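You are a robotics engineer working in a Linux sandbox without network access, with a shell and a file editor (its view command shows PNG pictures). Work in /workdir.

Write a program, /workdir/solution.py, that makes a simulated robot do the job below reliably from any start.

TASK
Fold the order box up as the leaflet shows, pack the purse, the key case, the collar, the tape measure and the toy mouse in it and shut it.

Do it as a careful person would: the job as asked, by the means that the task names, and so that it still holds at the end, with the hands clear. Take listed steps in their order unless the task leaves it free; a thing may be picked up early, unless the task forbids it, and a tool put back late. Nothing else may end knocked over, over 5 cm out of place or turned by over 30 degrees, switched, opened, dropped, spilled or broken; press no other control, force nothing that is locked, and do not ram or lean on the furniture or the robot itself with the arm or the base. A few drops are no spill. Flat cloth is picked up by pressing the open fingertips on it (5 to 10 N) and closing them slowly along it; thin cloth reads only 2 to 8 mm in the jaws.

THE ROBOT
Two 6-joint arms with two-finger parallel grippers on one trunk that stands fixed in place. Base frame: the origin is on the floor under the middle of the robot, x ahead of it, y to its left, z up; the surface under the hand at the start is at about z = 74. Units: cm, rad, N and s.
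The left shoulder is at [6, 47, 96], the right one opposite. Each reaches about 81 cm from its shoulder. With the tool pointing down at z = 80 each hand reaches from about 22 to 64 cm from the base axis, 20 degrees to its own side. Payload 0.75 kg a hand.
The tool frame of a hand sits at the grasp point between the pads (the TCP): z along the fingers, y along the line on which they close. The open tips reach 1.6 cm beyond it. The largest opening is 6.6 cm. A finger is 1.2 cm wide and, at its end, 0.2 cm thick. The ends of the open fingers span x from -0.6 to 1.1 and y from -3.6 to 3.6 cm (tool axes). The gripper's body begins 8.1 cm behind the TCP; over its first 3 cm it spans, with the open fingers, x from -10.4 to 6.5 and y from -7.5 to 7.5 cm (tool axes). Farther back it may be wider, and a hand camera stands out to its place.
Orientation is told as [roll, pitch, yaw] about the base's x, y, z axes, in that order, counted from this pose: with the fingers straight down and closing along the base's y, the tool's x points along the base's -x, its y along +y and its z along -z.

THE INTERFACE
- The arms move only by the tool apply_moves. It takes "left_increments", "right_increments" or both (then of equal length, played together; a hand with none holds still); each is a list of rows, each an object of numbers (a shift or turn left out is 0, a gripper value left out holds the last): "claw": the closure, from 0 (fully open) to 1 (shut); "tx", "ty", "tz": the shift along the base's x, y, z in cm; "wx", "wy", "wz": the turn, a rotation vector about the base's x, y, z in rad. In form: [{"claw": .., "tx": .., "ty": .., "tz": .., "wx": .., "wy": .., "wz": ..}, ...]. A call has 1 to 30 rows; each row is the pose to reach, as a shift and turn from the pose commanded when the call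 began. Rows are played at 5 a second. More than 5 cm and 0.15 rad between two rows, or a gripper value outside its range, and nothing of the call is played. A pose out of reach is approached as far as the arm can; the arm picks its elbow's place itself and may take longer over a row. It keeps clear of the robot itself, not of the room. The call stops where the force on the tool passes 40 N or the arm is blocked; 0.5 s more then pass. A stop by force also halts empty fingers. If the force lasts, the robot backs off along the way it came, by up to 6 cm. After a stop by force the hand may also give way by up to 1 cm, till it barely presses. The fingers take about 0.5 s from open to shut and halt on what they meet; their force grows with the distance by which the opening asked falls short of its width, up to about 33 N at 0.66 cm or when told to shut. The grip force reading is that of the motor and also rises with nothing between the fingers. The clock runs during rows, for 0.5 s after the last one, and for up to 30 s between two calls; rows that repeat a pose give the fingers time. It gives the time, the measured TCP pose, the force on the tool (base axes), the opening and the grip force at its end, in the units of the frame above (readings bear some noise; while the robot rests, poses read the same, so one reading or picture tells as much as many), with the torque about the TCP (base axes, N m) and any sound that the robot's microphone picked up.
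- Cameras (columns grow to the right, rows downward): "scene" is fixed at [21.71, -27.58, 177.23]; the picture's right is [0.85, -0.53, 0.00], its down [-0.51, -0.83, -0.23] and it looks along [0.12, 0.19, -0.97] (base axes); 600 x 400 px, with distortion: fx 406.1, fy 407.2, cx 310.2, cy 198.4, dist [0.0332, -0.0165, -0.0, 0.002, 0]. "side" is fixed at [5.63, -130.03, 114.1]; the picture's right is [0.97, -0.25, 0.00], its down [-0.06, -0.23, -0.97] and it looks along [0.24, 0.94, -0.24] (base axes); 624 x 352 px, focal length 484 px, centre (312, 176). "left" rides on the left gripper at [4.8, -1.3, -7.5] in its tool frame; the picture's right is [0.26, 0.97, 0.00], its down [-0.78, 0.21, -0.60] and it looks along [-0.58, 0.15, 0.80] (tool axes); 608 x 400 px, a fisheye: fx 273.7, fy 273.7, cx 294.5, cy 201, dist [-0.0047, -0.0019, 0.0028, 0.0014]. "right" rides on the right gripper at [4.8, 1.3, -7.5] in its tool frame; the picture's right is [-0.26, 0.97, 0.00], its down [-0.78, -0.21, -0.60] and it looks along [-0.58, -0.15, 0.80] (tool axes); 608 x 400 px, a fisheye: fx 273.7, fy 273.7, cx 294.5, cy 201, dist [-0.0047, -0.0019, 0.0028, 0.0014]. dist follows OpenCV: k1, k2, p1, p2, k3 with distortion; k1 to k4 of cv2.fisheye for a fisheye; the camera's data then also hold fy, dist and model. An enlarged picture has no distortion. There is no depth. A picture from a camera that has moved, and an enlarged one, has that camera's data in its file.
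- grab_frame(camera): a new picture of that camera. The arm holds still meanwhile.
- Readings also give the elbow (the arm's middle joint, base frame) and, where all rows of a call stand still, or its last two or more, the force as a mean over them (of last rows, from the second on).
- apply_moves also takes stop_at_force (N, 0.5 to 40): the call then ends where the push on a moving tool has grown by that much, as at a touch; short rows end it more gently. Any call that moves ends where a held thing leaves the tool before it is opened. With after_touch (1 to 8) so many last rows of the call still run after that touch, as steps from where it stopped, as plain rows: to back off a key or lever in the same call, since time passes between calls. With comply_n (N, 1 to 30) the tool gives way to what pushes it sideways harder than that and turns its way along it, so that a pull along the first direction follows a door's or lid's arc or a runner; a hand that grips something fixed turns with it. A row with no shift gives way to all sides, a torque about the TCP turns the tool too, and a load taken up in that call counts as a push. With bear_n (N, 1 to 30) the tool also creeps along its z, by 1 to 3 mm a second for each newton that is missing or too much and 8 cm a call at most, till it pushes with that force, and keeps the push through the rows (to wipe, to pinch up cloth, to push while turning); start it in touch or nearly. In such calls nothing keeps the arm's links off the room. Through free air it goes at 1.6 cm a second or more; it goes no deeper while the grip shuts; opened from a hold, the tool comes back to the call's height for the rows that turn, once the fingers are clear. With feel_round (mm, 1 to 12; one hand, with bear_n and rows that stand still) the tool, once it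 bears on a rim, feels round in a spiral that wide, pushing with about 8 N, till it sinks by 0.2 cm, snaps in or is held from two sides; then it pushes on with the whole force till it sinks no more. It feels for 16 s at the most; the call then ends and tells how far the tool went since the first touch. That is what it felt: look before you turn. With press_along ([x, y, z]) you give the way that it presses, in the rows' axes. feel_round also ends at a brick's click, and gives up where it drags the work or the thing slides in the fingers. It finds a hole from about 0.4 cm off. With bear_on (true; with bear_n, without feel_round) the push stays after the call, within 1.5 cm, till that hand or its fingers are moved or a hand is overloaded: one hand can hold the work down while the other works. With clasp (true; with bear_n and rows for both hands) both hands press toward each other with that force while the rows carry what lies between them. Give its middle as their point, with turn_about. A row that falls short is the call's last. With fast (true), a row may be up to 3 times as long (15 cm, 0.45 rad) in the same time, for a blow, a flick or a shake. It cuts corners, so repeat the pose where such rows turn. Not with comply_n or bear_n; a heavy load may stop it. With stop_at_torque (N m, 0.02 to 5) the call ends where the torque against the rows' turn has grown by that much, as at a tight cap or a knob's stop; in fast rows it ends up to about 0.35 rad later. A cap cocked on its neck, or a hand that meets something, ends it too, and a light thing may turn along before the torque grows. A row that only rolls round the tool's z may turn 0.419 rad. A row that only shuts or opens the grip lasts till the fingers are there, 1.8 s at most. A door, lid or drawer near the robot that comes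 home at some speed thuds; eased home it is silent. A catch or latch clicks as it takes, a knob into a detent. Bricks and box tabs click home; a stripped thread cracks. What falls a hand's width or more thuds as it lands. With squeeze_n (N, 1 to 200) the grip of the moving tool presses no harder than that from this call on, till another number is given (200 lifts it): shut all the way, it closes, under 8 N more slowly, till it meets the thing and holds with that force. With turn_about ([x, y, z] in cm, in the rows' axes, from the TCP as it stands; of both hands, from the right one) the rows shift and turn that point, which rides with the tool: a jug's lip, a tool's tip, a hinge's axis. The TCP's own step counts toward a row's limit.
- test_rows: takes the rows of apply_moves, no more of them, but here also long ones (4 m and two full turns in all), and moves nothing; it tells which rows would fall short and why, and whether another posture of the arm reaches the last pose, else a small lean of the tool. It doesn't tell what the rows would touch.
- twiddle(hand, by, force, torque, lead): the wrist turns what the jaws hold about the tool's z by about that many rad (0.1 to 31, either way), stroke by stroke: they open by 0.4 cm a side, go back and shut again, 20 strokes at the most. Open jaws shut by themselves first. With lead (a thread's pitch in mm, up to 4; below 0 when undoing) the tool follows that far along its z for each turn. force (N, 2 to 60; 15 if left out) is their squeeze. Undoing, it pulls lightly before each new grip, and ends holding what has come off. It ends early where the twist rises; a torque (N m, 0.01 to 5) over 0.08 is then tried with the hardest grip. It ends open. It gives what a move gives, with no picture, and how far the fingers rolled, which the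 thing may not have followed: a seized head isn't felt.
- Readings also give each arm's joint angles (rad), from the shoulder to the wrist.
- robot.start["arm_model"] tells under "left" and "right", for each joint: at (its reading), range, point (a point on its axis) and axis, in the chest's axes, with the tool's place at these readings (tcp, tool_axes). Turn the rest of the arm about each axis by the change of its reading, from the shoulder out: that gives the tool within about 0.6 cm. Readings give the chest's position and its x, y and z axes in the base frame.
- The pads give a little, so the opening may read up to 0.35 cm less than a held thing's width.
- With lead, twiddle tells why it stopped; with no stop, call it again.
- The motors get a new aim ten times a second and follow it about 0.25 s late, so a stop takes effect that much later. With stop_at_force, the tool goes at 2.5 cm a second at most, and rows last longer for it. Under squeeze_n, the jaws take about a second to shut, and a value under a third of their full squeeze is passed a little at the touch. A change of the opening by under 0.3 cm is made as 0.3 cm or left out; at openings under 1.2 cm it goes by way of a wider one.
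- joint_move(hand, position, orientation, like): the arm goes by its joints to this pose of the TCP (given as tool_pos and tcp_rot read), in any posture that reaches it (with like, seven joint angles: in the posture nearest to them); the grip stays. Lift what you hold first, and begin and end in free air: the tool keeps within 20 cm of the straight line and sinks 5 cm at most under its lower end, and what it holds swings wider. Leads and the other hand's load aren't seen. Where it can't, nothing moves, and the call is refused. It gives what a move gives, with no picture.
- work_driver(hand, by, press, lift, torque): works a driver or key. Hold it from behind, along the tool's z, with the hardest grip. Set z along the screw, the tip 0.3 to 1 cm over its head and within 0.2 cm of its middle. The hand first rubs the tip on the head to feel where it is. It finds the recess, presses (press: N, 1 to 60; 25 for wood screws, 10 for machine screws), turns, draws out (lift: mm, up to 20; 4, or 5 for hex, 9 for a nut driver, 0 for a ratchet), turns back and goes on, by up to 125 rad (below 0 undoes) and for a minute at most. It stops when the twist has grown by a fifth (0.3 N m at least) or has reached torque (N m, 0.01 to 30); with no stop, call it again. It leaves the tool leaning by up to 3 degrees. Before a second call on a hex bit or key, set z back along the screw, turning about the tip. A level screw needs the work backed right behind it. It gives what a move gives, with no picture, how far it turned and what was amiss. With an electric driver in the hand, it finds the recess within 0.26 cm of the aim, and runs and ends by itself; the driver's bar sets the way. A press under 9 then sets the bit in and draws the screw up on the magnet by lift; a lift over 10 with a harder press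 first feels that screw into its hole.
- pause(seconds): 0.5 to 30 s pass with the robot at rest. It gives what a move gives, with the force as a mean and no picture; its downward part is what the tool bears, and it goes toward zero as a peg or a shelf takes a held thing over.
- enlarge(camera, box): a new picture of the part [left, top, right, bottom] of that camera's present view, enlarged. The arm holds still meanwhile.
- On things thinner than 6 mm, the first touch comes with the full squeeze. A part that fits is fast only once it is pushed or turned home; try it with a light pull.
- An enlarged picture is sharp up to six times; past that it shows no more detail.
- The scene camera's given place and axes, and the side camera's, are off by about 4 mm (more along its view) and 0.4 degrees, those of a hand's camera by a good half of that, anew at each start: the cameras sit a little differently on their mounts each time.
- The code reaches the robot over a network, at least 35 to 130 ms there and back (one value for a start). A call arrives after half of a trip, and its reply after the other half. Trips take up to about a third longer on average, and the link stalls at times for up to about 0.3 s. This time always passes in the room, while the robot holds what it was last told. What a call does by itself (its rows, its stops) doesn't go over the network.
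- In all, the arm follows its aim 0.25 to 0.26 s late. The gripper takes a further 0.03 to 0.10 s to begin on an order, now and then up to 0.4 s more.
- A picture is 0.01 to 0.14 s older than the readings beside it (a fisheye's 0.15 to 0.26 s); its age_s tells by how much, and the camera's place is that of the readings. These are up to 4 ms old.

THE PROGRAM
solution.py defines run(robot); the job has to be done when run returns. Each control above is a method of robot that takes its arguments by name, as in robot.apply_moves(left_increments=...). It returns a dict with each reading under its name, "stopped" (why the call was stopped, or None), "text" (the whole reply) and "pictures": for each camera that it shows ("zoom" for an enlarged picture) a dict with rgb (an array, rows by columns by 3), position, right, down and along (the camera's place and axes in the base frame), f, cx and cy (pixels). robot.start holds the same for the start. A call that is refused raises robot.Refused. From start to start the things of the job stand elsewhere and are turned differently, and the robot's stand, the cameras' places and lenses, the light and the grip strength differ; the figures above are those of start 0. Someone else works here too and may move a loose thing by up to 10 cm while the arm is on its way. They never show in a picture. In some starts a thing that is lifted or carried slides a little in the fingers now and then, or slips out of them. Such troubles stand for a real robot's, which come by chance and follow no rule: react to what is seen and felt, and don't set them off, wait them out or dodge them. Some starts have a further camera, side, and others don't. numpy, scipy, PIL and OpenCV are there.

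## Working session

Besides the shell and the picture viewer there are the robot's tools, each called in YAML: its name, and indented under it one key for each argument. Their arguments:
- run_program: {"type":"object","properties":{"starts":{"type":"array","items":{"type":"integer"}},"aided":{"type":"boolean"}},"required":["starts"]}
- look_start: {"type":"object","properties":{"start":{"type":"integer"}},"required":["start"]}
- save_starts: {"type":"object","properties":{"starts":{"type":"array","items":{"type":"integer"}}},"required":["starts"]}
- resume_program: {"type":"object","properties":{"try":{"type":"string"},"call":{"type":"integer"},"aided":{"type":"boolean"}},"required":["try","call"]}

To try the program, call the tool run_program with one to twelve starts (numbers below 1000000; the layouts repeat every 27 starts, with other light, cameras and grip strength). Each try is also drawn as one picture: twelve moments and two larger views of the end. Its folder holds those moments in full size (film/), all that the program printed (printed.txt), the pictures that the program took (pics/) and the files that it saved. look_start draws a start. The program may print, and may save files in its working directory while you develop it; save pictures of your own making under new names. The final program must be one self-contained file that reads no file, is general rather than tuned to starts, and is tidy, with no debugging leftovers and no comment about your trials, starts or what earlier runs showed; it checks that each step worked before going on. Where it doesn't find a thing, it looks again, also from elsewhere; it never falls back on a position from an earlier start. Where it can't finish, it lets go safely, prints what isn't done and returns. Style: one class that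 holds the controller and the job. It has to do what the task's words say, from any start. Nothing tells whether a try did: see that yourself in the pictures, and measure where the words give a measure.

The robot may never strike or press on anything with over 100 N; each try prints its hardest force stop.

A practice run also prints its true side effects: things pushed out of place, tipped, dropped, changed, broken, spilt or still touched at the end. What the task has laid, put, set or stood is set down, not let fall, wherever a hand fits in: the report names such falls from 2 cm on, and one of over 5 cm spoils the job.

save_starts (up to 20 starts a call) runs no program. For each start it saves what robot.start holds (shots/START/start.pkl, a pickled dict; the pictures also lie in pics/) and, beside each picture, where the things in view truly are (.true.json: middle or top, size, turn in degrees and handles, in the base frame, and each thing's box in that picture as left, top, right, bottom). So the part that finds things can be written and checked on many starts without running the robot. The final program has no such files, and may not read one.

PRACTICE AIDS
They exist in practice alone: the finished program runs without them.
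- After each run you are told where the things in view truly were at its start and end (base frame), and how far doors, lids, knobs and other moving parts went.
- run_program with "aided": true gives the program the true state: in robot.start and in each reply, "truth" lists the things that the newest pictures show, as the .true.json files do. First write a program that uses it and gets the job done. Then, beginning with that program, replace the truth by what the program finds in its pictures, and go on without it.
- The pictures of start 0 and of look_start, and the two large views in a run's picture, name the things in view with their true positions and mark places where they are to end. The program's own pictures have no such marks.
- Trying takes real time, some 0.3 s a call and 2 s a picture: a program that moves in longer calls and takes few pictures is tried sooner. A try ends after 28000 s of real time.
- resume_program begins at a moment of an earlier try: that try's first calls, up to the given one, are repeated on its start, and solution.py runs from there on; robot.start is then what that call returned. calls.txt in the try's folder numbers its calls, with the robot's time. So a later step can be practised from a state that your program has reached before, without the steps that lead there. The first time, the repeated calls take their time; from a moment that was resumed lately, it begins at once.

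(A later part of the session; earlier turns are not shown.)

run_program:
  starts: [24,8,16,25,3,4]
  aided: true

```text
start 24: the program ran to its end; ended at 1477 s after 690 calls; force stops 0; side effects: none; picture: runs/074_start24/film.png
truly, at the start (base frame, cm): order box middle [36.3, -14.3, 74.1], turned 177.0 degrees; purse middle [33.1, 18.6, 74.9], turned 84.0 degrees; order box inside top [36.3, -14.4, 74.2], turned 177.0 degrees; key case middle [51.0, 19.0, 74.9], turned 154.0 degrees; collar middle [35.1, 11.1, 74.8], turned -84.0 degrees; tape measure middle [42.2, 13.0, 74.8], turned 0.0 degrees; toy mouse middle [51.5, 12.5, 74.9], turned -175.0 degrees; brass s type middle [44.8, 25.0, 75.1], turned -90.0 degrees; order box front wall middle [36.9, -3.2, 74.1], turned to -0.0 degrees (shut 90.0, open 0.0); brass e type middle [36.8, 25.0, 75.1], turned -90.0 degrees; order box wall top middle [37.0, -0.2, 74.1], turned to -0.0 degrees (shut 90.0, open 0.0); order box right side middle [24.5, -13.8, 74.1], turned to 0.0 degrees (shut 90.0, open 0.0); type holder middle [42.8, 44.5, 76.0], turned -90.0 degrees; order box right front ear middle [25.1, -2.6, 74.1], turned to -0.0 degrees (shut 90.0, open 0.0); order box inner wall middle [37.1, 2.7, 74.1], turned to -0.0 degrees (shut 90.0, open 0.0); type leaflet middle [66.7, 44.0, 87.3], turned -90.0 degrees
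truly, at the end (base frame, cm): order box middle [38.2, 6.6, 74.1], turned 173.0 degrees; purse middle [33.1, 4.5, 75.1], turned 172.0 degrees; order box inside top [38.2, 6.4, 74.2], turned 173.0 degrees; key case middle [42.4, 3.4, 75.1], turned 174.0 degrees; collar middle [34.5, 11.0, 75.0], turned -91.0 degrees; tape measure middle [42.7, 9.6, 75.0], turned 26.0 degrees; toy mouse middle [38.0, 7.2, 75.1], turned -100.0 degrees; end stop middle [28.8, 48.2, 74.7], turned -90.0 degrees; thumb nut middle [28.8, 39.0, 74.8], turned -90.0 degrees; oil bottle middle [22.3, -68.3, 77.9], turned -90.0 degrees; brass h type middle [28.8, 30.5, 75.1], turned -90.0 degrees; type holder middle [42.8, 44.5, 76.0], turned -90.0 degrees; brass paw type middle [28.8, 25.0, 75.1], turned -90.0 degrees; brass e type middle [36.8, 25.0, 75.1], turned -90.0 degrees; dubbin tin middle [22.3, -75.5, 75.4], turned -90.0 degrees; order box wall top middle [39.7, 19.1, 77.8], turned to 54.7 degrees (shut 90.0, open 0.0)
truly, parts that move: order box front wall turns from 90 (shut) to 0 (open) degrees: -0 at the start, -0.1 to 90.5 on the way, 39.1 at the end; order box wall top turns from 90 (shut) to 0 (open) degrees: -0 at the start, -0.1 to 100.4 on the way, 54.7 at the end; order box right side turns from 90 (shut) to 0 (open) degrees: 0 at the start, 0 to 149.6 on the way, 90.1 at the end; order box right front ear turns from 90 (shut) to 0 (open) degrees: -0 at the start, -27.7 to 154.4 on the way, 88.1 at the end; order box inner wall turns from 90 (shut) to 0 (open) degrees: -0 at the start, -0 to 105.5 on the way, 62.3 at the end; order box lid flap turns from 90 (shut) to 0 (open) degrees: 0 at the start, 0 to 135.4 on the way, 76 at the end; order box right lid wing turns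 from 90 (shut) to 0 (open) degrees: 0 at the start, 0 to 162.4 on the way, 95.7 at the end; order box lid turns from 90 (shut) to 0 (open) degrees: 0 at the start, -8.5 to 53.3 on the way, 26 at the end

start 8: the program ran to its end; ended at 939 s after 411 calls; force stops 0; side effects: none; picture: runs/074_start8/film.png
truly, at the start (base frame, cm): order box middle [35.6, -26.8, 74.1], turned -149.0 degrees; purse middle [24.8, 12.1, 74.9], turned 122.0 degrees; order box inside top [35.6, -26.9, 74.2], turned -149.0 degrees; key case middle [36.4, 0.9, 74.9], turned 31.0 degrees; collar middle [25.7, 2.5, 74.8], turned -122.0 degrees; tape measure middle [50.7, 11.5, 74.8], turned 25.0 degrees; toy mouse middle [38.0, 12.0, 74.9], turned 65.0 degrees; brass e type middle [36.8, 20.0, 75.1], turned -90.0 degrees; brass paw type middle [28.8, 20.0, 75.1], turned -90.0 degrees; brass s type middle [44.8, 20.0, 75.1], turned -90.0 degrees; brass h type middle [28.8, 25.5, 75.1], turned -90.0 degrees; order box wall top middle [28.4, -14.7, 74.1], turned to -0.0 degrees (shut 90.0, open 0.0); order box front wall middle [29.9, -17.2, 74.1], turned to -0.0 degrees (shut 90.0, open 0.0); order box inner wall middle [26.9, -12.2, 74.1], turned to -0.0 degrees (shut 90.0, open 0.0); order box left front ear middle [40.0, -11.2, 74.1], turned to -0.0 degrees (shut 90.0, open 0.0); order box left side middle [45.7, -20.8, 74.1], turned to -0.0 degrees (shut 90.0, open 0.0)
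truly, at the end (base frame, cm): order box middle [38.7, 3.7, 74.1], turned 179.0 degrees; purse middle [50.4, 26.3, 74.9], turned 111.0 degrees; order box inside top [38.7, 3.5, 74.2], turned 179.0 degrees; key case middle [35.0, 39.7, 74.9], turned 30.0 degrees; collar middle [51.5, 33.8, 74.8], turned -167.0 degrees; tape measure middle [42.1, 25.7, 74.8], turned 20.0 degrees; toy mouse middle [35.7, 27.2, 74.9], turned 75.0 degrees; order box back wall middle [38.5, -7.5, 74.1], turned to 0.0 degrees (shut 90.0, open 0.0); order box lid middle [38.2, -18.3, 74.1], turned to -0.0 degrees (shut 90.0, open 0.0); order box right back ear middle [32.2, -4.5, 76.8], turned to 88.2 degrees (shut 90.0, open 0.0); order box left back ear middle [44.7, -4.8, 76.8], turned to 87.5 degrees (shut 90.0, open 0.0); order box right lid wing middle [27.4, -18.5, 74.6], turned to 13.5 degrees (shut 90.0, open 0.0); order box left lid wing middle [49.0, -18.9, 74.9], turned to 21.7 degrees (shut 90.0, open 0.0); order box lid flap middle [38.0, -28.6, 74.6], turned to 12.0 degrees (shut 90.0, open 0.0); order box right side middle [29.5, 3.9, 76.8], turned to 88.7 degrees (shut 90.0, open 0.0); order box left side middle [47.8, 3.5, 76.8], turned to 90.1 degrees (shut 90.0, open 0.0)
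truly, parts that move: order box wall top turns from 90 (shut) to 0 (open) degrees: -0 at the start, -0.1 to 100.8 on the way, 73.3 at the end; order box front wall turns from 90 (shut) to 0 (open) degrees: -0 at the start, -0.1 to 90.5 on the way, 89.6 at the end; order box inner wall turns from 90 (shut) to 0 (open) degrees: -0 at the start, -0 to 106.1 on the way, 104 at the end; order box left front ear turns from 90 (shut) to 0 (open) degrees: -0 at the start, -53.8 to 153.1 on the way, 89.6 at the end; order box left side turns from 90 (shut) to 0 (open) degrees: -0 at the start, -0 to 156.1 on the way, 90.1 at the end; order box right back ear turns from 90 (shut) to 0 (open) degrees: 0 at the start, -23.1 to 155.3 on the way, 88.2 at the end; order box right lid wing turns from 90 (shut) to 0 (open) degrees: 0 at the start, 0 to 34.8 on the way, 13.5 at the end; order box right side turns from 90 (shut) to 0 (open) degrees: -0 at the start, -0 to 147.4 on the way, 88.7 at the end

start 16: the program ran to its end; ended at 987 s after 431 calls; force stops 1, the hardest at 40 N; side effects: order box is still touched; order box flap is still touched; picture: runs/074_start16/film.png
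truly, at the start (base frame, cm): order box middle [35.0, 6.0, 74.1], turned 176.0 degrees; purse middle [32.0, 28.5, 75.1], turned -114.0 degrees; order box inside top [34.9, 5.9, 74.2], turned 176.0 degrees; key case middle [53.2, 26.3, 74.9], turned -47.0 degrees; collar middle [23.5, 28.0, 74.8], turned -140.0 degrees; tape measure middle [46.1, 23.9, 75.0], turned 107.0 degrees; toy mouse middle [65.9, 20.5, 74.9], turned -165.0 degrees; order box back wall middle [34.1, -5.2, 74.1], turned to -0.0 degrees (shut 90.0, open 0.0); order box left back ear middle [45.9, -5.9, 74.1], turned to 0.0 degrees (shut 90.0, open 0.0); order box right back ear middle [22.4, -4.2, 74.1], turned to 0.0 degrees (shut 90.0, open 0.0); order box left side middle [46.7, 5.1, 74.1], turned to 0.0 degrees (shut 90.0, open 0.0); order box lid middle [33.4, -15.9, 74.1], turned to 0.0 degrees (shut 90.0, open 0.0); order box right side middle [23.2, 6.8, 74.1], turned to -0.0 degrees (shut 90.0, open 0.0); order box left lid wing middle [44.2, -17.1, 74.1], turned to 0.0 degrees (shut 90.0, open 0.0); order box front wall middle [35.8, 17.1, 74.1], turned to -0.0 degrees (shut 90.0, open 0.0); order box right lid wing middle [22.5, -15.5, 74.1], turned to 0.0 degrees (shut 90.0, open 0.0)
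truly, at the end (base frame, cm): order box middle [38.8, 5.1, 74.1], turned -179.0 degrees; purse middle [58.2, 19.8, 74.9], turned -110.0 degrees; order box inside top [38.8, 5.0, 74.2], turned -179.0 degrees; key case middle [53.2, 26.3, 74.9], turned -47.0 degrees; collar middle [23.5, 28.0, 74.8], turned -140.0 degrees; tape measure middle [60.8, 28.1, 74.8], turned -42.0 degrees; toy mouse middle [65.9, 20.5, 74.9], turned -165.0 degrees; order box lid flap middle [39.2, -25.9, 77.8], turned to 55.9 degrees (shut 90.0, open 0.0); order box right side middle [29.7, 5.0, 76.8], turned to 89.8 degrees (shut 90.0, open 0.0); order box left side middle [48.1, 5.2, 76.8], turned to 87.0 degrees (shut 90.0, open 0.0); order box right back ear middle [32.7, -3.2, 76.8], turned to 89.1 degrees (shut 90.0, open 0.0); order box inner wall middle [38.7, 14.4, 79.5], turned to 61.2 degrees (shut 90.0, open 0.0); order box right front ear middle [32.6, 13.4, 76.8], turned to 87.8 degrees (shut 90.0, open 0.0); order box front wall middle [38.7, 15.3, 76.2], turned to 50.5 degrees (shut 90.0, open 0.0); order box back wall middle [39.0, -6.0, 74.1], turned to 0.0 degrees (shut 90.0, open 0.0); order box left front ear middle [45.0, 13.6, 76.9], turned to 86.9 degrees (shut 90.0, open 0.0)
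truly, parts that move: order box back wall turns from 90 (shut) to 0 (open) degrees: -0 at the start, -0.2 to 1.8 on the way, 0 at the end; order box left back ear turns from 90 (shut) to 0 (open) degrees: 0 at the start, -74.2 to 0.1 on the way, -0.4 at the end; order box right back ear turns from 90 (shut) to 0 (open) degrees: 0 at the start, -30.4 to 156.3 on the way, 89.1 at the end; order box left side turns from 90 (shut) to 0 (open) degrees: 0 at the start, 0 to 161.8 on the way, 87 at the end; order box lid turns from 90 (shut) to 0 (open) degrees: 0 at the start, -0.5 to 69.3 on the way, 35.6 at the end; order box right side turns from 90 (shut) to 0 (open) degrees: -0 at the start, -0 to 150.7 on the way, 89.8 at the end; order box left lid wing turns from 90 (shut) to 0 (open) degrees: 0 at the start, 0 to 169 on the way, 99.1 at the end; order box front wall turns from 90 (shut) to 0 (open) degrees: -0 at the start, -0.2 to 90.5 on the way, 50.5 at the end

start 25: the program ran to its end; ended at 1139 s after 516 calls; force stops 0; side effects: none; picture: runs/074_start25/film.png
truly, at the start (base frame, cm): order box middle [49.9, -16.8, 74.1], turned -178.0 degrees; purse middle [44.3, 18.8, 74.9], turned -19.0 degrees; order box inside top [49.9, -17.0, 74.2], turned -178.0 degrees; key case middle [63.9, 16.6, 74.9], turned 19.0 degrees; collar middle [34.3, 2.0, 74.8], turned -112.0 degrees; tape measure middle [51.3, 10.4, 74.8], turned 132.0 degrees; toy mouse middle [61.8, 9.3, 74.9], turned 161.0 degrees; brass paw type middle [38.8, 25.0, 75.1], turned -90.0 degrees; brass e type middle [46.8, 25.0, 75.1], turned -90.0 degrees; brass h type middle [38.8, 30.5, 75.1], turned -90.0 degrees; brass s type middle [54.8, 25.0, 75.1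], turned -90.0 degrees; order box right side middle [38.1, -17.3, 74.1], turned to 0.0 degrees (shut 90.0, open 0.0); order box right front ear middle [37.8, -6.1, 74.1], turned to -0.0 degrees (shut 90.0, open 0.0); thumb nut middle [38.8, 39.0, 74.8], turned -90.0 degrees; order box inner wall middle [49.3, 0.2, 74.1], turned to -0.0 degrees (shut 90.0, open 0.0); order box wall top middle [49.4, -2.7, 74.1], turned to -0.0 degrees (shut 90.0, open 0.0)
truly, at the end (base frame, cm): order box middle [35.0, 1.9, 74.1], turned -180.0 degrees; purse middle [32.5, 1.5, 76.1], turned -2.0 degrees; order box inside top [35.0, 1.8, 74.2], turned -180.0 degrees; key case middle [40.7, -0.9, 75.1], turned -8.0 degrees; collar middle [34.0, 8.1, 75.0], turned -122.0 degrees; tape measure middle [39.7, 8.8, 75.0], turned 137.0 degrees; toy mouse middle [35.3, 2.0, 75.1], turned 85.0 degrees; end stop middle [38.8, 48.2, 74.7], turned -90.0 degrees; oil bottle middle [32.3, -68.3, 77.9], turned -90.0 degrees; thumb nut middle [38.8, 39.0, 74.8], turned -90.0 degrees; order box lid flap middle [35.2, -24.5, 88.0], turned to 65.5 degrees (shut 90.0, open 0.0); brass h type middle [38.8, 30.5, 75.1], turned -90.0 degrees; dubbin tin middle [32.3, -75.5, 75.4], turned -90.0 degrees; brass paw type middle [38.8, 25.0, 75.1], turned -90.0 degrees; type holder middle [52.8, 44.5, 76.0], turned -90.0 degrees; order box right lid wing middle [26.5, -17.2, 83.3], turned to 93.9 degrees (shut 90.0, open 0.0)
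truly, parts that move: order box right side turns from 90 (shut) to 0 (open) degrees: 0 at the start, 0 to 149.2 on the way, 89.8 at the end; order box right front ear turns from 90 (shut) to 0 (open) degrees: -0 at the start, -27.7 to 155.3 on the way, 87 at the end; order box inner wall turns from 90 (shut) to 0 (open) degrees: -0 at the start, -0.1 to 107.2 on the way, 55 at the end; order box wall top turns from 90 (shut) to 0 (open) degrees: -0 at the start, -0.1 to 101.3 on the way, 49.9 at the end; order box right lid wing turns from 90 (shut) to 0 (open) degrees: 0 at the start, 0 to 160 on the way, 93.9 at the end; order box lid flap turns from 90 (shut) to 0 (open) degrees: 0 at the start, 0 to 118 on the way, 65.5 at the end; order box front wall turns from 90 (shut) to 0 (open) degrees: -0 at the start, -0.2 to 90.5 on the way, 13.8 at the end; order box left front ear turns from 90 (shut) to 0 (open) degrees: -0 at the start, -46.7 to 169.5 on the way, 93.5 at the end

start 3: the program ran to its end; ended at 1117 s after 472 calls; force stops 1, the hardest at 54 N; side effects: collar was let fall 4 cm into its place; picture: runs/074_start3/film.png
truly, at the start (base frame, cm): order box middle [45.4, -16.3, 74.1], turned 158.0 degrees; purse middle [25.3, -0.6, 74.9], turned -91.0 degrees; order box inside top [45.4, -16.4, 74.2], turned 158.0 degrees; key case middle [36.3, 4.8, 74.9], turned -8.0 degrees; collar middle [40.8, 20.3, 74.8], turned -110.0 degrees; tape measure middle [42.3, 12.5, 74.8], turned 33.0 degrees; toy mouse middle [51.5, 21.5, 74.9], turned -121.0 degrees; order box right side middle [34.5, -11.9, 74.1], turned to -0.0 degrees (shut 90.0, open 0.0); order box right front ear middle [38.6, -1.6, 74.1], turned to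 -0.0 degrees (shut 90.0, open 0.0); order box right back ear middle [30.4, -22.2, 74.1], turned to 0.0 degrees (shut 90.0, open 0.0); order box front wall middle [49.6, -5.9, 74.1], turned to -0.0 degrees (shut 90.0, open 0.0); order box wall top middle [50.7, -3.2, 74.1], turned to -0.0 degrees (shut 90.0, open 0.0); order box inner wall middle [51.8, -0.5, 74.1], turned to -0.0 degrees (shut 90.0, open 0.0); order box back wall middle [41.3, -26.7, 74.1], turned to -0.0 degrees (shut 90.0, open 0.0); brass paw type middle [28.8, 30.0, 75.1], turned -90.0 degrees; order box left side middle [56.4, -20.7, 74.1], turned to -0.0 degrees (shut 90.0, open 0.0)
truly, at the end (base frame, cm): order box middle [39.1, 8.2, 74.1], turned -179.0 degrees; purse middle [33.8, 6.0, 75.1], turned -178.0 degrees; order box inside top [39.1, 8.0, 74.2], turned -179.0 degrees; key case middle [43.2, 5.7, 75.1], turned -1.0 degrees; collar middle [34.9, 13.1, 75.0], turned -109.0 degrees; tape measure middle [43.3, 11.7, 75.0], turned 27.0 degrees; toy mouse middle [38.5, 9.3, 75.1], turned -67.0 degrees; thumb nut middle [28.8, 44.0, 74.8], turned -90.0 degrees; oil bottle middle [22.3, -63.3, 77.9], turned -90.0 degrees; end stop middle [28.8, 53.2, 74.7], turned -90.0 degrees; brass h type middle [28.8, 35.5, 75.1], turned -90.0 degrees; brass paw type middle [28.8, 30.0, 75.1], turned -90.0 degrees; type holder middle [42.8, 49.5, 76.0], turned -90.0 degrees; dubbin tin middle [22.3, -70.5, 75.4], turned -90.0 degrees; brass e type middle [36.8, 30.0, 75.1], turned -90.0 degrees; brass s type middle [44.8, 30.0, 75.1], turned -90.0 degrees
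truly, parts that move: order box right side turns from 90 (shut) to 0 (open) degrees: -0 at the start, -0 to 148.4 on the way, 89 at the end; order box right front ear turns from 90 (shut) to 0 (open) degrees: -0 at the start, -25.9 to 155.4 on the way, 87.9 at the end; order box right back ear turns from 90 (shut) to 0 (open) degrees: 0 at the start, -25.9 to 152.8 on the way, 87.7 at the end; order box front wall turns from 90 (shut) to 0 (open) degrees: -0 at the start, -0.2 to 90.5 on the way, 41.7 at the end; order box wall top turns from 90 (shut) to 0 (open) degrees: -0 at the start, -0.1 to 101.1 on the way, 52.2 at the end; order box inner wall turns from 90 (shut) to 0 (open) degrees: -0 at the start, -0.1 to 106.2 on the way, 61.1 at the end; order box back wall turns from 90 (shut) to 0 (open) degrees: -0 at the start, -0.2 to 90.5 on the way, 45.2 at the end; order box left side turns from 90 (shut) to 0 (open) degrees: -0 at the start, -0 to 158.1 on the way, 90.5 at the end

start 4: the program ran to its end; ended at 111 s after 60 calls; force stops 0; side effects: none; picture: runs/074_start4/film.png
truly, at the start (base frame, cm): order box middle [42.6, -7.2, 74.1], turned 177.0 degrees; purse middle [69.6, 16.9, 74.9], turned -94.0 degrees; order box inside top [42.6, -7.3, 74.2], turned 177.0 degrees; key case middle [57.1, 29.5, 74.9], turned 137.0 degrees; collar middle [30.9, 17.4, 74.8], turned 144.0 degrees; tape measure middle [48.4, 18.5, 74.8], turned -140.0 degrees; toy mouse middle [58.8, 14.4, 74.9], turned -17.0 degrees; brass paw type middle [33.8, 30.0, 75.1], turned -90.0 degrees; brass e type middle [41.8, 30.0, 75.1], turned -90.0 degrees; brass h type middle [33.8, 35.5, 75.1], turned -90.0 degrees; brass s type middle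 [49.8, 30.0, 75.1], turned -90.0 degrees; order box right side middle [30.8, -6.6, 74.1], turned to 0.0 degrees (shut 90.0, open 0.0); thumb nut middle [33.8, 44.0, 74.8], turned -90.0 degrees; order box right front ear middle [31.4, 4.5, 74.1], turned to -0.0 degrees (shut 90.0, open 0.0); order box front wall middle [43.2, 4.0, 74.1], turned to -0.0 degrees (shut 90.0, open 0.0); order box wall top middle [43.3, 6.9, 74.1], turned to -0.0 degrees (shut 90.0, open 0.0)
truly, at the end (base frame, cm): order box middle [39.9, -14.2, 74.1], turned -177.0 degrees; purse middle [69.6, 16.9, 74.9], turned -94.0 degrees; order box inside top [39.9, -14.3, 74.2], turned -177.0 degrees; key case middle [57.1, 29.5, 74.9], turned 137.0 degrees; collar middle [30.9, 17.4, 74.8], turned 144.0 degrees; tape measure middle [48.4, 18.5, 74.8], turned -140.0 degrees; toy mouse middle [41.1, 19.8, 74.9], turned -9.0 degrees; order box inner wall middle [39.0, 2.8, 74.1], turned to 0.1 degrees (shut 90.0, open 0.0); order box wall top middle [39.2, -0.1, 74.1], turned to -0.1 degrees (shut 90.0, open 0.0); order box front wall middle [39.3, -3.0, 74.1], turned to 0.0 degrees (shut 90.0, open 0.0); order box right front ear middle [27.6, -3.7, 74.1], turned to 0.0 degrees (shut 90.0, open 0.0); order box left front ear middle [51.1, -2.4, 74.1], turned to 0.0 degrees (shut 90.0, open 0.0); order box right side middle [28.1, -14.8, 74.1], turned to 0.0 degrees (shut 90.0, open 0.0); order box left side middle [51.7, -13.5, 74.1], turned to 0.1 degrees (shut 90.0, open 0.0); thumb nut middle [33.8, 44.0, 74.8], turned -90.0 degrees; brass paw type middle [33.8, 30.0, 75.1], turned -90.0 degrees
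truly, parts that move: order box right side turns from 90 (shut) to 0 (open) degrees: 0 at the start, 0 to 0 on the way, 0 at the end; order box right front ear turns from 90 (shut) to 0 (open) degrees: -0 at the start, -0 to -0 on the way, 0 at the end; order box front wall turns from 90 (shut) to 0 (open) degrees: -0 at the start, -0 to -0 on the way, 0 at the end; order box wall top turns from 90 (shut) to 0 (open) degrees: -0 at the start, -0.3 to -0 on the way, -0.1 at the end; order box lid flap turns from 90 (shut) to 0 (open) degrees: 0 at the start, 0 to 0.1 on the way, 0.1 at the end; order box inner wall turns from 90 (shut) to 0 (open) degrees: -0 at the start, -0 to 0.3 on the way, 0.1 at the end; order box left front ear turns from 90 (shut) to 0 (open) degrees: -0 at the start, -0 to -0 on the way, 0 at the end; order box left side turns from 90 (shut) to 0 (open) degrees: 0 at the start, 0 to 0.1 on the way, 0.1 at the end
```

```bash
cd /workdir; ls runs | tail -6; cat runs/074_start4/log.txt | cut -c1-220
```

```text
074_start16
074_start24
074_start25
074_start3
074_start4
074_start8
== prepare
look 5 t6 [43.59 -7.01 -3.02] err [0. 0.] -0.0 q344/344
look 21 t35 [42.66 -7.3  -2.95] err [-0.93 -0.29] 0.0 q346/346
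SAVED prepare call 38 t 62.0
== clear_room
  pick toy mouse left lean -8 w 2.5 clash 0.0 shift [0.12 0.  ] 0 score 0.84
  width 2.58
  put toy mouse [41.5 20. ] lean -8 clash 0.0 lift 3.0
  lies [-0.38  0.  ] score 0.85
look 52 t89 [42.95 -7.09 -2.66] err [-0.64 -0.07] 0.3 q346/346
SAVED clear_room call 52 t 88.7
== start_creases
look 59 t106 [ 40.29 -14.07   3.36] err [-0.6  -0.06] 0.4 q345/345
FAILED start_creases the right hand does not reach [37.2  3.3 85.1]
```

```bash
cd /workdir; ls; ls src dev; wc -l src/*; ls runs | tail -12
```

```text
__pycache__
dev
k.pkl
pics
runs
shots
solution.py
src
start0
dev:
blank.png
col.py
devbase.py
dry.py
dry2.py
e1.py
e2.py
e3.py
e4.py
e5.py
e6.py
e7.py
fit0.py
fit1.py
fit2.py
kin.py
kin2.py
kinc.py
lay.py
lib.py
lib0.py
lib1.py
m0.png
m1.png
m2.png
mk.sh
mont.py
util.py
v.png
x1.py
x2.py
x3.py
x4.py
x5.py
x6.py
x7.py

src:
00_head.py
10_arms.py
20_sight.py
25_goods.py
30_fold.py
40_job.py
  193 src/00_head.py
  247 src/10_arms.py
  256 src/20_sight.py
  213 src/25_goods.py
  277 src/30_fold.py
  108 src/40_job.py
 1294 total
071_start8
072_start2
073_start11
073_start15
073_start16
073_start24
074_start16
074_start24
074_start25
074_start3
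074_start4
074_start8
```

```bash
cd /workdir; cat src/00_head.py src/10_arms.py
```

```text
"""Folds the order box, packs the five goods in it and shuts it.

Units are cm, rad and s.  The box frame (u, v, z) has its origin under the middle of the base
panel, u across the box, v toward the front wall and z up from the table.
"""
import itertools
import re
from types import SimpleNamespace

import cv2
import numpy as np
from scipy import ndimage
from scipy.optimize import least_squares
from scipy.spatial.transform import Rotation

HANDS = ('left', 'right')
UP = np.array([0., 0., 1.])
HOME = np.diag([-1., 1., -1.])      # tool axes at roll = pitch = yaw = 0
JOINTS = [0, 1, 3, 4, 5, 6]         # the third reading belongs to no joint
ROW = ('tx', 'ty', 'tz', 'wx', 'wy', 'wz')
OPEN = 6.6
TIP = np.array([0.25, 0., 1.6])     # middle between the fingertips, in tool axes
CARD = 0.15
FREE = np.zeros(3)                  # no push
STIFFNESS = np.array([150, 290, 450, 95, 95, 20.]) * 100    # of the joints, N cm per rad

# Points on the outside of the shut fingers and of the gripper's body, in tool axes.
FINGERS = np.array([(.25 + side * (.6 + .36 * min(back, 6.5)), finger * (.01 + out * (.2 + .36 * min(back, 6.5))), 1.6 - back)
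                    for back in (0, .8, 1.6, 2.4, 3.5, 5, 6.5, 8) for side in (-1, 0, 1) for finger in (-1, 1)
                    for out in (0, 1)])
BODY = np.array([*itertools.product((-2.5, 2.5), (-7.5, -4, 0, 4, 7.5), (-8.1, -11)),
                 *itertools.product((-10.4, -6), (-3, 0, 3), (-9.5, -15)),
                 *itertools.product((4.5, 6.5), (-3, 0, 3), (-7.5, -11))])
CLEAR_X, CLEAR_Y = 64., 17.5        # the folding keeps to the near side and to the right of these

# The panels of the blank: what each hangs on, the way it lies from its crease, and its outline, which
# begins on that crease.  Those on the far side (u > 0) are mirrored to the near side.
PANELS = {
    'base': (None, (0, 0), ((9.1, 8.45), (9.1, -8.45))),
    'front wall': ('base', (0, 1), ((9., 8.45), (9., 13.8))),
    'wall top': ('front wall', (0, 1), ((8.9, 13.8), (8.9, 14.3))),
    'inner wall': ('wall top', (0, 1), ((8.9, 14.3), (8.58, 19.69), (6.9, 19.69), (6.6, 19.89), (3.6, 19.89), (3.3, 19.69))),
    'back wall': ('base', (0, -1), ((9., -8.45), (9., -14.))),
    'lid': ('back wall', (0, -1), ((8.8, -14.), (8.8, -30.1))),
    'flap': ('lid', (0, -1), ((8.3, -30.1), (7.1, -34.7))),
    'far wall': ('base', (1, 0), ((9.1, 8.25), (14.53, 8.25), (14.53, -8.2), (9.1, -8.2))),
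    'far front ear': ('far wall', (0, 1), ((9.3, 8.25), (9.3, 14.29), (13.38, 14.29), (14.39, 12.25), (14.39, 8.25))),
    'far back ear': ('far wall', (0, -1), ((14.38, -8.2), (14.38, -12.08), (13.35, -14.09), (9.3, -14.09), (9.3, -8.2))),
    'far wing': ('lid', (1, 0), ((8.8, -14.3), (9.75, -14.58), (10.57, -15.1), (11.58, -16.18), (12.55, -17.67),
                                 (13.46, -19.5), (13.45, -27.73), (8.8, -29.59))),
}
for _name, (_parent, _way, _outline) in list(PANELS.items()):
    _mirrored = tuple((-u, v) for u, v in _outline)
    if _name.startswith('far'):
        PANELS[_name.replace('far', 'near')] = (_parent.replace('far', 'near'), (-_way[0], _way[1]), _mirrored)
    else:
        PANELS[_name] = (_parent, _way, _outline + _mirrored[::-1])

# Colours are log(red / green) and log(blue / green) against the white card.
WOOD, MAT = np.array([.165, -.27]), np.array([.3, -.04])
# The goods in the order of packing: size, roundness of the corners, colour and its spread, range of
# brightness, and their place in the box.
GOODS = {name: SimpleNamespace(size=size, corner=corner, colour=colour, spread=spread, light=light, slot=slot)
         for name, size, corner, colour, spread, light, slot in (
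             ('toy mouse', (4.3, 2.5), 1.25, (.04, -.035), .14, (.25, .8), (0, 0)),
             ('key case', (5.6, 3.), .7, (-.44, -.29), .36, (.15, .9), (4.6, -3.4)),
             ('purse', (5., 4.2), .7, (-.33, .39), .4, (.15, .9), (-4.6, -3.2)),
             ('tape measure', (4.1, 4.1), 2.05, (.24, -1.05), .45, (.45, 1.3), (4.3, 3.)),
             ('collar', (4., 4.), 2., (.56, -.03), .26, (.1, .6), (-4.3, 3.)))}

# An arm's errors: zero, play and sag of each joint, then shift and turn of its camera's mount.
ERROR_MEAN = np.r_[np.zeros(12), np.radians([0, .2, .5, 0, 0, 0]), np.zeros(6)]
ERROR_SPREAD = np.r_[np.radians([1, 1, 1, 2.5, 1.5, 2.5]), np.radians([.08, .08, .08, .15, .1, .25]),
                     np.radians([.01, .6, 1, 1, 1, .01]), [.15] * 3, [.004] * 3]


def spacing():
    """Weights on the panels' corners for points every half centimetre round them and just beyond; and their counts."""
    outlines = [np.array(outline) for _, _, outline in PANELS.values()]
    corners, weights, counts = iter(np.eye(sum(map(len, outlines)))), [], []
    for outline in outlines:
        own, before = [next(corners) for _ in outline], len(weights)
        for k in range(len(outline)):
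            count = int(2 * np.linalg.norm(outline[k] - outline[k - 1])) + 1
            weights += [[own[k - 1] + (own[k] - own[k - 1]) * (step + more) / count for more in (.5, .6)] for step in range(count)]
        counts.append(len(weights) - before)
    return *np.moveaxis(weights, 1, 0), counts


BETWEEN = spacing()


class Trouble(Exception):
    """A step did not work out."""


def unit(v):
    return np.asarray(v, float) / np.linalg.norm(v)


def turn(rotvec):
    return cv2.Rodrigues(np.asarray(rotvec, float))[0]


def rotvec(matrix):
    return Rotation.from_matrix(matrix).as_rotvec()


def axes(fingers, closing):
    """Tool axes with the fingers along one direction, closing as nearly as can be along another."""
    z = unit(fingers)
    y = unit(closing - z * (z @ closing))
    return np.c_[np.cross(y, z), y, z]


def heading(degrees):
    return np.array([np.cos(np.radians(degrees)), np.sin(np.radians(degrees)), 0.])


def project(cam, points):
    x, y, z = np.moveaxis((points - cam.position) @ cam.axes, -1, 0)
    k = cam.dist
    if cam.model == 'fisheye':
        r = np.hypot(x, y) + 1e-12
        t = np.minimum(np.arctan2(r, z), 1.5)
        gain = t * (1 + k[0] * t ** 2 + k[1] * t ** 4 + k[2] * t ** 6 + k[3] * t ** 8) / r
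        x, y = x * gain, y * gain
    else:
        x, y = x / np.maximum(z, 1e-3), y / np.maximum(z, 1e-3)
        if k is not None:
            r = np.minimum(x * x + y * y, 2)
            gain = 1 + k[0] * r + k[1] * r ** 2 + k[4] * r ** 3
            x, y = (x * gain + 2 * k[2] * x * y + k[3] * (r + 2 * x * x),
                    y * gain + 2 * k[3] * x * y + k[2] * (r + 2 * y * y))
    return np.stack([cam.cx + cam.fx * x, cam.cy + cam.fy * y], -1)


def nudged(cam, change):
    """The camera shifted by change[:3] and turned by change[3:]."""
    return SimpleNamespace(**{**vars(cam), 'position': cam.position + change[:3],
                              'axes': turn(change[3:]) @ cam.axes})


def plan(scale, low=(10, -75), high=(85, 55)):
    """A grid of points on the table's plan, so many to the centimetre; rows run along x."""
    return np.stack(np.meshgrid(*(np.arange(a, b, 1 / scale) for a, b in zip(low, high)), indexing='ij'), -1)


def contrast(tint, light, size):
    """How much each point differs from what lies so many points round it."""
    shade = np.clip(128 + 100 * np.dstack([tint, .3 * np.log(light)]), 0, 255).astype(np.uint8)
    return np.linalg.norm(shade.astype(float) - cv2.medianBlur(shade, size), axis=-1) / 100


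def sample(image, pixels):
    """The picture's colours at these places; black beyond its border."""
    return np.stack([ndimage.map_coordinates(image[..., k], [pixels[..., 1], pixels[..., 0]], order=1)
                     for k in range(3)], -1)


class BoxJob:
    """The controller of the two arms and the job that they do."""

    def __init__(self, robot):
        self.robot = robot
        self.reply = robot.start
        self.table = 74.
        self.box = np.array([40., 0, 0])        # x, y and yaw of the base panel
        self.folds = dict.fromkeys(PANELS, 0.)      # degrees by which each panel is turned up
        self.scene_error = np.zeros(6)
        self.scene = self.camera(robot.start['pictures']['scene'])
        self.views = []                 # pictures of the flat blank, for the calibration
        self.places = []                # where the blank lay in them
        self.white = {}                 # the card's colour in each camera
        self.heights = None             # of what stands about, over the plan of the table
        self.mat = None                 # where that plan shows the mat
        self.standing = False           # whether the box's walls are up
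        self.goods = {}                 # x, y and yaw of each
        self.holder = None              # the hand that presses the box on the table
        self.carrying = False
        self.arms = {}
        for hand in HANDS:
            model = robot.start['arm_model'][hand]
            chest = np.array(robot.start['chest position'], float)
            axis = np.array(model['axis'], float)[JOINTS]
            self.arms[hand] = SimpleNamespace(
                at=np.array(model['at'])[JOINTS], limits=np.array(model['range'])[JOINTS],
                point=np.array(model['point'])[JOINTS] + chest, axis=axis / np.linalg.norm(axis, axis=1)[:, None],
                tcp=np.array(model['tcp']) + chest,
                tool=Rotation.from_matrix(np.array(model['tool_axes']).T).as_matrix(),
                error=ERROR_MEAN.copy(), way=np.ones(6), opening=OPEN, lost=True, parked=False)
        self.take(robot.start)

    # ---------------------------------------------------------------- arms

    def take(self, reply):
        self.reply = reply
        for hand, arm in self.arms.items():
            arm.read = np.array(reply[hand + '_joint angles'])[JOINTS]

    def forward(self, arm, q):
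        """TCP, tool axes, Jacobian and the weight on each joint, at joint angles q."""
        rot, shift, points, ways = np.eye(3), np.zeros(3), [], []
        for point, axis, angle in zip(arm.point, arm.axis, q - arm.at):
            points.append(rot @ point + shift)
            ways.append(rot @ axis)
            step = turn(ways[-1] * angle)
            rot, shift = step @ rot, step @ (shift - points[-1]) + points[-1]
        tcp, points, ways = rot @ arm.tcp + shift, np.array(points), np.array(ways)
        weight = np.zeros(6)
        for mass, centre, carriers in ((.35, points[2], 2), (.65, points[4], 3), (.25, tcp, 5)):
            weight[:carriers] -= mass * np.cross(ways, centre - points)[:carriers, 2] / 100
        return SimpleNamespace(tcp=tcp, tool=rot @ arm.tool, points=points, weight=weight,
                               jacobian=np.vstack([np.cross(ways, tcp - points).T, ways.T]))

    def inverse(self, arm, tcp, tool, q):
        """Joint angles near q for this pose, or None."""
        q, scale = np.array(q, float), np.array([1, 1, 1, 30, 30, 30.])
        for _ in range(50):
            now = self.forward(arm, q)
            miss = np.r_[tcp - now.tcp, rotvec(tool @ now.tool.T)] * scale
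            if np.abs(miss).max() < 2e-3:
                break
            jac = now.jacobian * scale[:, None]
            step = np.linalg.solve(jac.T @ jac + .3 * np.eye(6), jac.T @ miss)
            q += step * min(1, .3 / np.abs(step).max())
        inside = (q > arm.limits[:, 0] + .03).all() and (q < arm.limits[:, 1] - .03).all()
        return q if inside and np.abs(miss).max() < .05 and q[2] > .3 else None

    def posture(self, hand, tcp, tool):
        """The joint angles, with the elbow up and the forearm unrolled, for a pose; or None."""
        arm = self.arms[hand]
        was, out = arm.point[4] - arm.point[1], tcp - np.linalg.norm(arm.tcp - arm.point[4]) * tool[:, 2] - arm.point[1]
        if np.linalg.norm(out) > np.linalg.norm(arm.point[[1, 4]] - arm.point[2], axis=1).sum() + 1:
            return None
        waist = arm.at[0] + arm.axis[0, 2] * np.arctan2(np.cross(was, out)[2], was[:2] @ out[:2])
        q = np.array([waist, .4, 1.4, 0, 1.2, 0])
        pose = self.forward(arm, q)
        q[5] = np.clip(rotvec(tool @ pose.tool.T) @ pose.jacobian[3:, 5], -2.9, 2.9)
        q = self.inverse(arm, tcp, tool, q)
        return q if q is not None and abs(q[3]) < 1.75 and q[4] > .15 else None

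    @staticmethod
    def deviation(error, way, weight):
        """How far the joints truly stand from their readings."""
        return error[:6] + error[6:12] * way + error[12:18] * weight

    @staticmethod
    def lag(way, weight):
        """How far the joints' readings come to rest from their aim, by friction and weight."""
        forth = np.array([-3, -4 + 16 * weight[1], -2, -4, -4, -3])
        back = np.array([3, 5 + 75 * weight[1], 14, 4, 4, 3])
        return np.where(way > 0, forth, back) / 1000

    def angles(self, hand):
        arm = self.arms[hand]
        return arm.read + self.deviation(arm.error, arm.way, self.forward(arm, arm.read).weight)

    def tip(self, hand, finger=0):
        """Where a fingertip (finger = 1 or -1, on the tool's y) or the middle between them is."""
        now = self.forward(self.arms[hand], self.angles(hand))
        return now.tcp + now.tool @ (TIP + [0, finger * self.arms[hand].opening / 2, 0])

    def aim(self, hand, finger=0):
        """Where it has been sent."""
        arm = self.arms[hand]
        return arm.goal[0] + arm.goal[1] @ (TIP + [0, finger * arm.opening / 2, 0])

    def synchronise(self, hand, rise=1.):
        """Rises a little by a move to an absolute pose, so that the commanded pose is known."""
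        arm = self.arms[hand]
        now = self.forward(arm, arm.read)
        place = now.tcp + rise * UP
        self.take(self.robot.joint_move(hand=hand, position=place.tolist(),
                                        orientation=Rotation.from_matrix(now.tool @ HOME).as_euler('xyz').tolist()))
        arm.command = self.inverse(arm, place, now.tool, arm.read)
        if arm.command is None:
            arm.command = arm.read.copy()
        arm.origin, arm.lost = (place, now.tool), False
        self.settle(hand)

    def settle(self, hand):
        """Takes the hand's present pose for its goal."""
        arm = self.arms[hand]
        arm.last = self.angles(hand)
        now = self.forward(arm, arm.last)
        arm.goal, arm.push = (now.tcp, now.tool), FREE

    def line(self, hand, stops, finger=0, step=1.5):
        """Poses along straight lines through stops of (fingertip, tool axes, opening, push); None keeps one."""
        arm = self.arms[hand]
        was, poses = (self.aim(hand, finger), arm.goal[1], arm.opening, arm.push), []
        for stop in stops:
            stop = (*stop, None, None, None) if isinstance(stop, tuple) else (stop, None, None, None)
            to = tuple(old if new is None else new for old, new in zip(was, stop))
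            swing = rotvec(to[1] @ was[1].T)
            count = int(max(np.linalg.norm(to[0] - was[0]) / step, np.linalg.norm(swing) / .08,
                            abs(to[2] - was[2]) / (2 * step), np.linalg.norm(to[3] - was[3]) / 6)) + 1
            for share in np.arange(1, count + 1) / count:
                point, opening, push = (was[k] + (to[k] - was[k]) * share for k in (0, 2, 3))
                tool = turn(swing * share) @ was[1]
                lever = tool @ (TIP + [0, finger * opening / 2, 0])
                poses.append((point - lever, tool, opening, np.r_[push, np.cross(lever, push)]))
            was = to
        return poses

    def commands(self, hand, poses):
        """The joint aims that bring the hand truly along these poses, with their pushes."""
        arm = self.arms[hand]
        q, last, way, plan = self.angles(hand), arm.last, arm.way, []
        for tcp, tool, opening, wrench in poses:
            q = self.inverse(arm, tcp, tool, q)
            if q is None:
                raise Trouble(f'the {hand} hand does not reach {tcp.round(1)}')
            pose = self.forward(arm, q)
            strain = pose.jacobian.T @ wrench / STIFFNESS
            moving = np.abs(q + .3 * strain - last) > .0015
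            new_way = np.where(moving, np.sign(q + .3 * strain - last), way)
            friction = [self.deviation(arm.error, w, pose.weight) + self.lag(w, pose.weight) for w in (way, new_way)]
            if not plan and (new_way != way)[1:3].any():     # take up the friction before setting off
                plan.append((arm.command + friction[0] - friction[1], arm.opening))
            way, last = new_way, np.where(moving, q + .3 * strain, last)
            plan.append((q + strain - friction[1], opening))
        return plan, way, last

    def play(self, paths, rest=0, **options):
        """Moves the hands together along their poses and rests there for so many rows."""
        plans = {}
        for hand, poses in paths.items():
            arm = self.arms[hand]
            plans[hand], arm.way, arm.last = self.commands(hand, poses)
            arm.goal, arm.push, arm.parked = poses[-1][:2], poses[-1][3][:3], False
        count, first, slips = max(map(len, plans.values())) + rest, 0, 0
        while first < count:
            standing = {hand: [(arm.command, None)] for hand, arm in self.arms.items()}
            rows = {hand: self.rows(hand, [plan[min(k, len(plan) - 1)] for k in range(first, min(first + 30, count))])
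                    for hand, plan in plans.items()}
            stop = self.send(rows, **options)
            if not stop:
                first += 30
                continue
            # Card that touches both fingers passes for a held thing, and the robot stops when it lets go.
            slip, slips = re.search(r'row (\d+).*held thing left', stop), slips + 1
            if not slip or self.carrying or slips > 6:
                for hand in HANDS:
                    self.settle(hand)
                raise Trouble(f'a move was stopped: {stop}')
            first, plans = first + int(slip[1]) - 1, {**standing, **plans}

    def rows(self, hand, plan):
        """The rows of one call for these joint aims and openings."""
        arm, rows = self.arms[hand], []
        for arm.command, opening in plan:
            pose = self.forward(arm, arm.command)
            row = np.r_[pose.tcp - arm.origin[0], rotvec(pose.tool @ arm.origin[1].T)]
            rows.append(dict(zip(ROW, row.round(6).tolist())))
            if opening not in (None, arm.opening):
                rows[-1]['claw'], arm.opening = float(np.clip(1 - opening / OPEN, 0, 1)), opening
        arm.origin = pose.tcp, pose.tool
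        return rows

    def send(self, rows, **options):
        """Plays rows; if they fail, it tells why, and both hands' aims are then where they stand."""
        try:
            self.take(self.robot.apply_moves(**{hand + '_increments': rows[hand] for hand in rows}, **options))
            stop = self.reply['stopped'] or ('out of reach' if 'out of reach' in self.reply['text'] else None)
        except self.robot.Refused as refusal:
            stop = str(refusal)
        if stop:
            for hand, arm in self.arms.items():
                pose = self.forward(arm, arm.read)
                arm.command, arm.origin, arm.lost = arm.read.copy(), (pose.tcp, pose.tool), True
                arm.opening = self.width(hand)
        return stop

    def width(self, hand):
        return float(np.clip(self.reply[hand + '_grip_width'], 0, OPEN))

    def move(self, hand, *stops, finger=0, step=1.5, rest=0, **options):
        self.play({hand: self.line(hand, stops, finger, step)}, rest, **options)

    def flight(self, hand, point, tool, opening=None, finger=0, step=4.):
        """Poses of a flight through free air: the wrist unwinds, and the hand sinks no lower than a straight line."""
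        arm = self.arms[hand]
        if arm.lost:
            self.synchronise(hand)
        opening = arm.opening if opening is None else opening
        tcp = point - tool @ (TIP + [0, finger * opening / 2, 0])
        start, end = self.angles(hand), self.posture(hand, tcp, tool)
        if end is None:
            raise Trouble(f'the {hand} hand does not reach {tcp.round(1)}')
        begin = self.forward(arm, start).tcp
        speeds = [self.forward(arm, start + (end - start) * share).jacobian @ (end - start) for share in (0, .5, 1)]
        count = int(max(max(np.linalg.norm(s[:3]) / step, np.linalg.norm(s[3:]) / .125) for s in speeds)) + 2
        poses = []
        for share in np.arange(1, count + 1) / count:
            pose = self.forward(arm, start + (end - start) * share)
            floor = begin[2] + (tcp[2] - begin[2]) * share
            poses.append((pose.tcp + max(0, floor - pose.tcp[2]) * UP, pose.tool,
                          arm.opening + (opening - arm.opening) * share, np.zeros(6)))
        return poses

    def fly(self, hand, point, tool, opening=None, finger=0, rest=0):
        self.play({hand: self.flight(hand, point, tool, opening, finger)}, rest)

    def grip(self, hand, opening, newtons, rows=1):
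        """Closes the fingers toward an opening, no harder than that; gives the opening they come to."""
        self.send({hand: [{'claw': 1 - opening / OPEN}] * rows}, squeeze_n=newtons)
        self.arms[hand].opening = self.width(hand)
        return self.arms[hand].opening

    def wait(self, seconds):
        self.take(self.robot.pause(seconds=seconds))

    def park(self, *hands):
        """Draws the hands back and takes them out of the scene camera's view of the work."""
        hands, low = [hand for hand in hands if not self.arms[hand].parked], {}
        for hand in hands:
            fingers, height = self.arms[hand].goal[1][:, 2], self.aim(hand)[2] - self.table
            if height < 8:
                low[hand] = self.line(hand, [(self.aim(hand) + .6 * UP, None, None, FREE),
                                             self.aim(hand) + (9 - height) * fingers / min(fingers[2], -.7)], step=2.5)
        if low:
            self.play(low)
        if hands:
            self.play({hand: self.flight(hand, np.array([26, 46 if hand == 'left' else -52, self.table + 27]), HOME)
                       for hand in hands}, rest=1)
        for hand in hands:
            self.arms[hand].parked = True
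            self.holder = None if hand == self.holder else self.holder

    def let_go(self):
        """Opens the fingers and parks the hands."""
        self.carrying = False
        for hand in HANDS:
            if not self.arms[hand].parked:
                self.grip(hand, min(OPEN, self.width(hand) + 1), 200)
                self.settle(hand)
        self.park(*HANDS)
```

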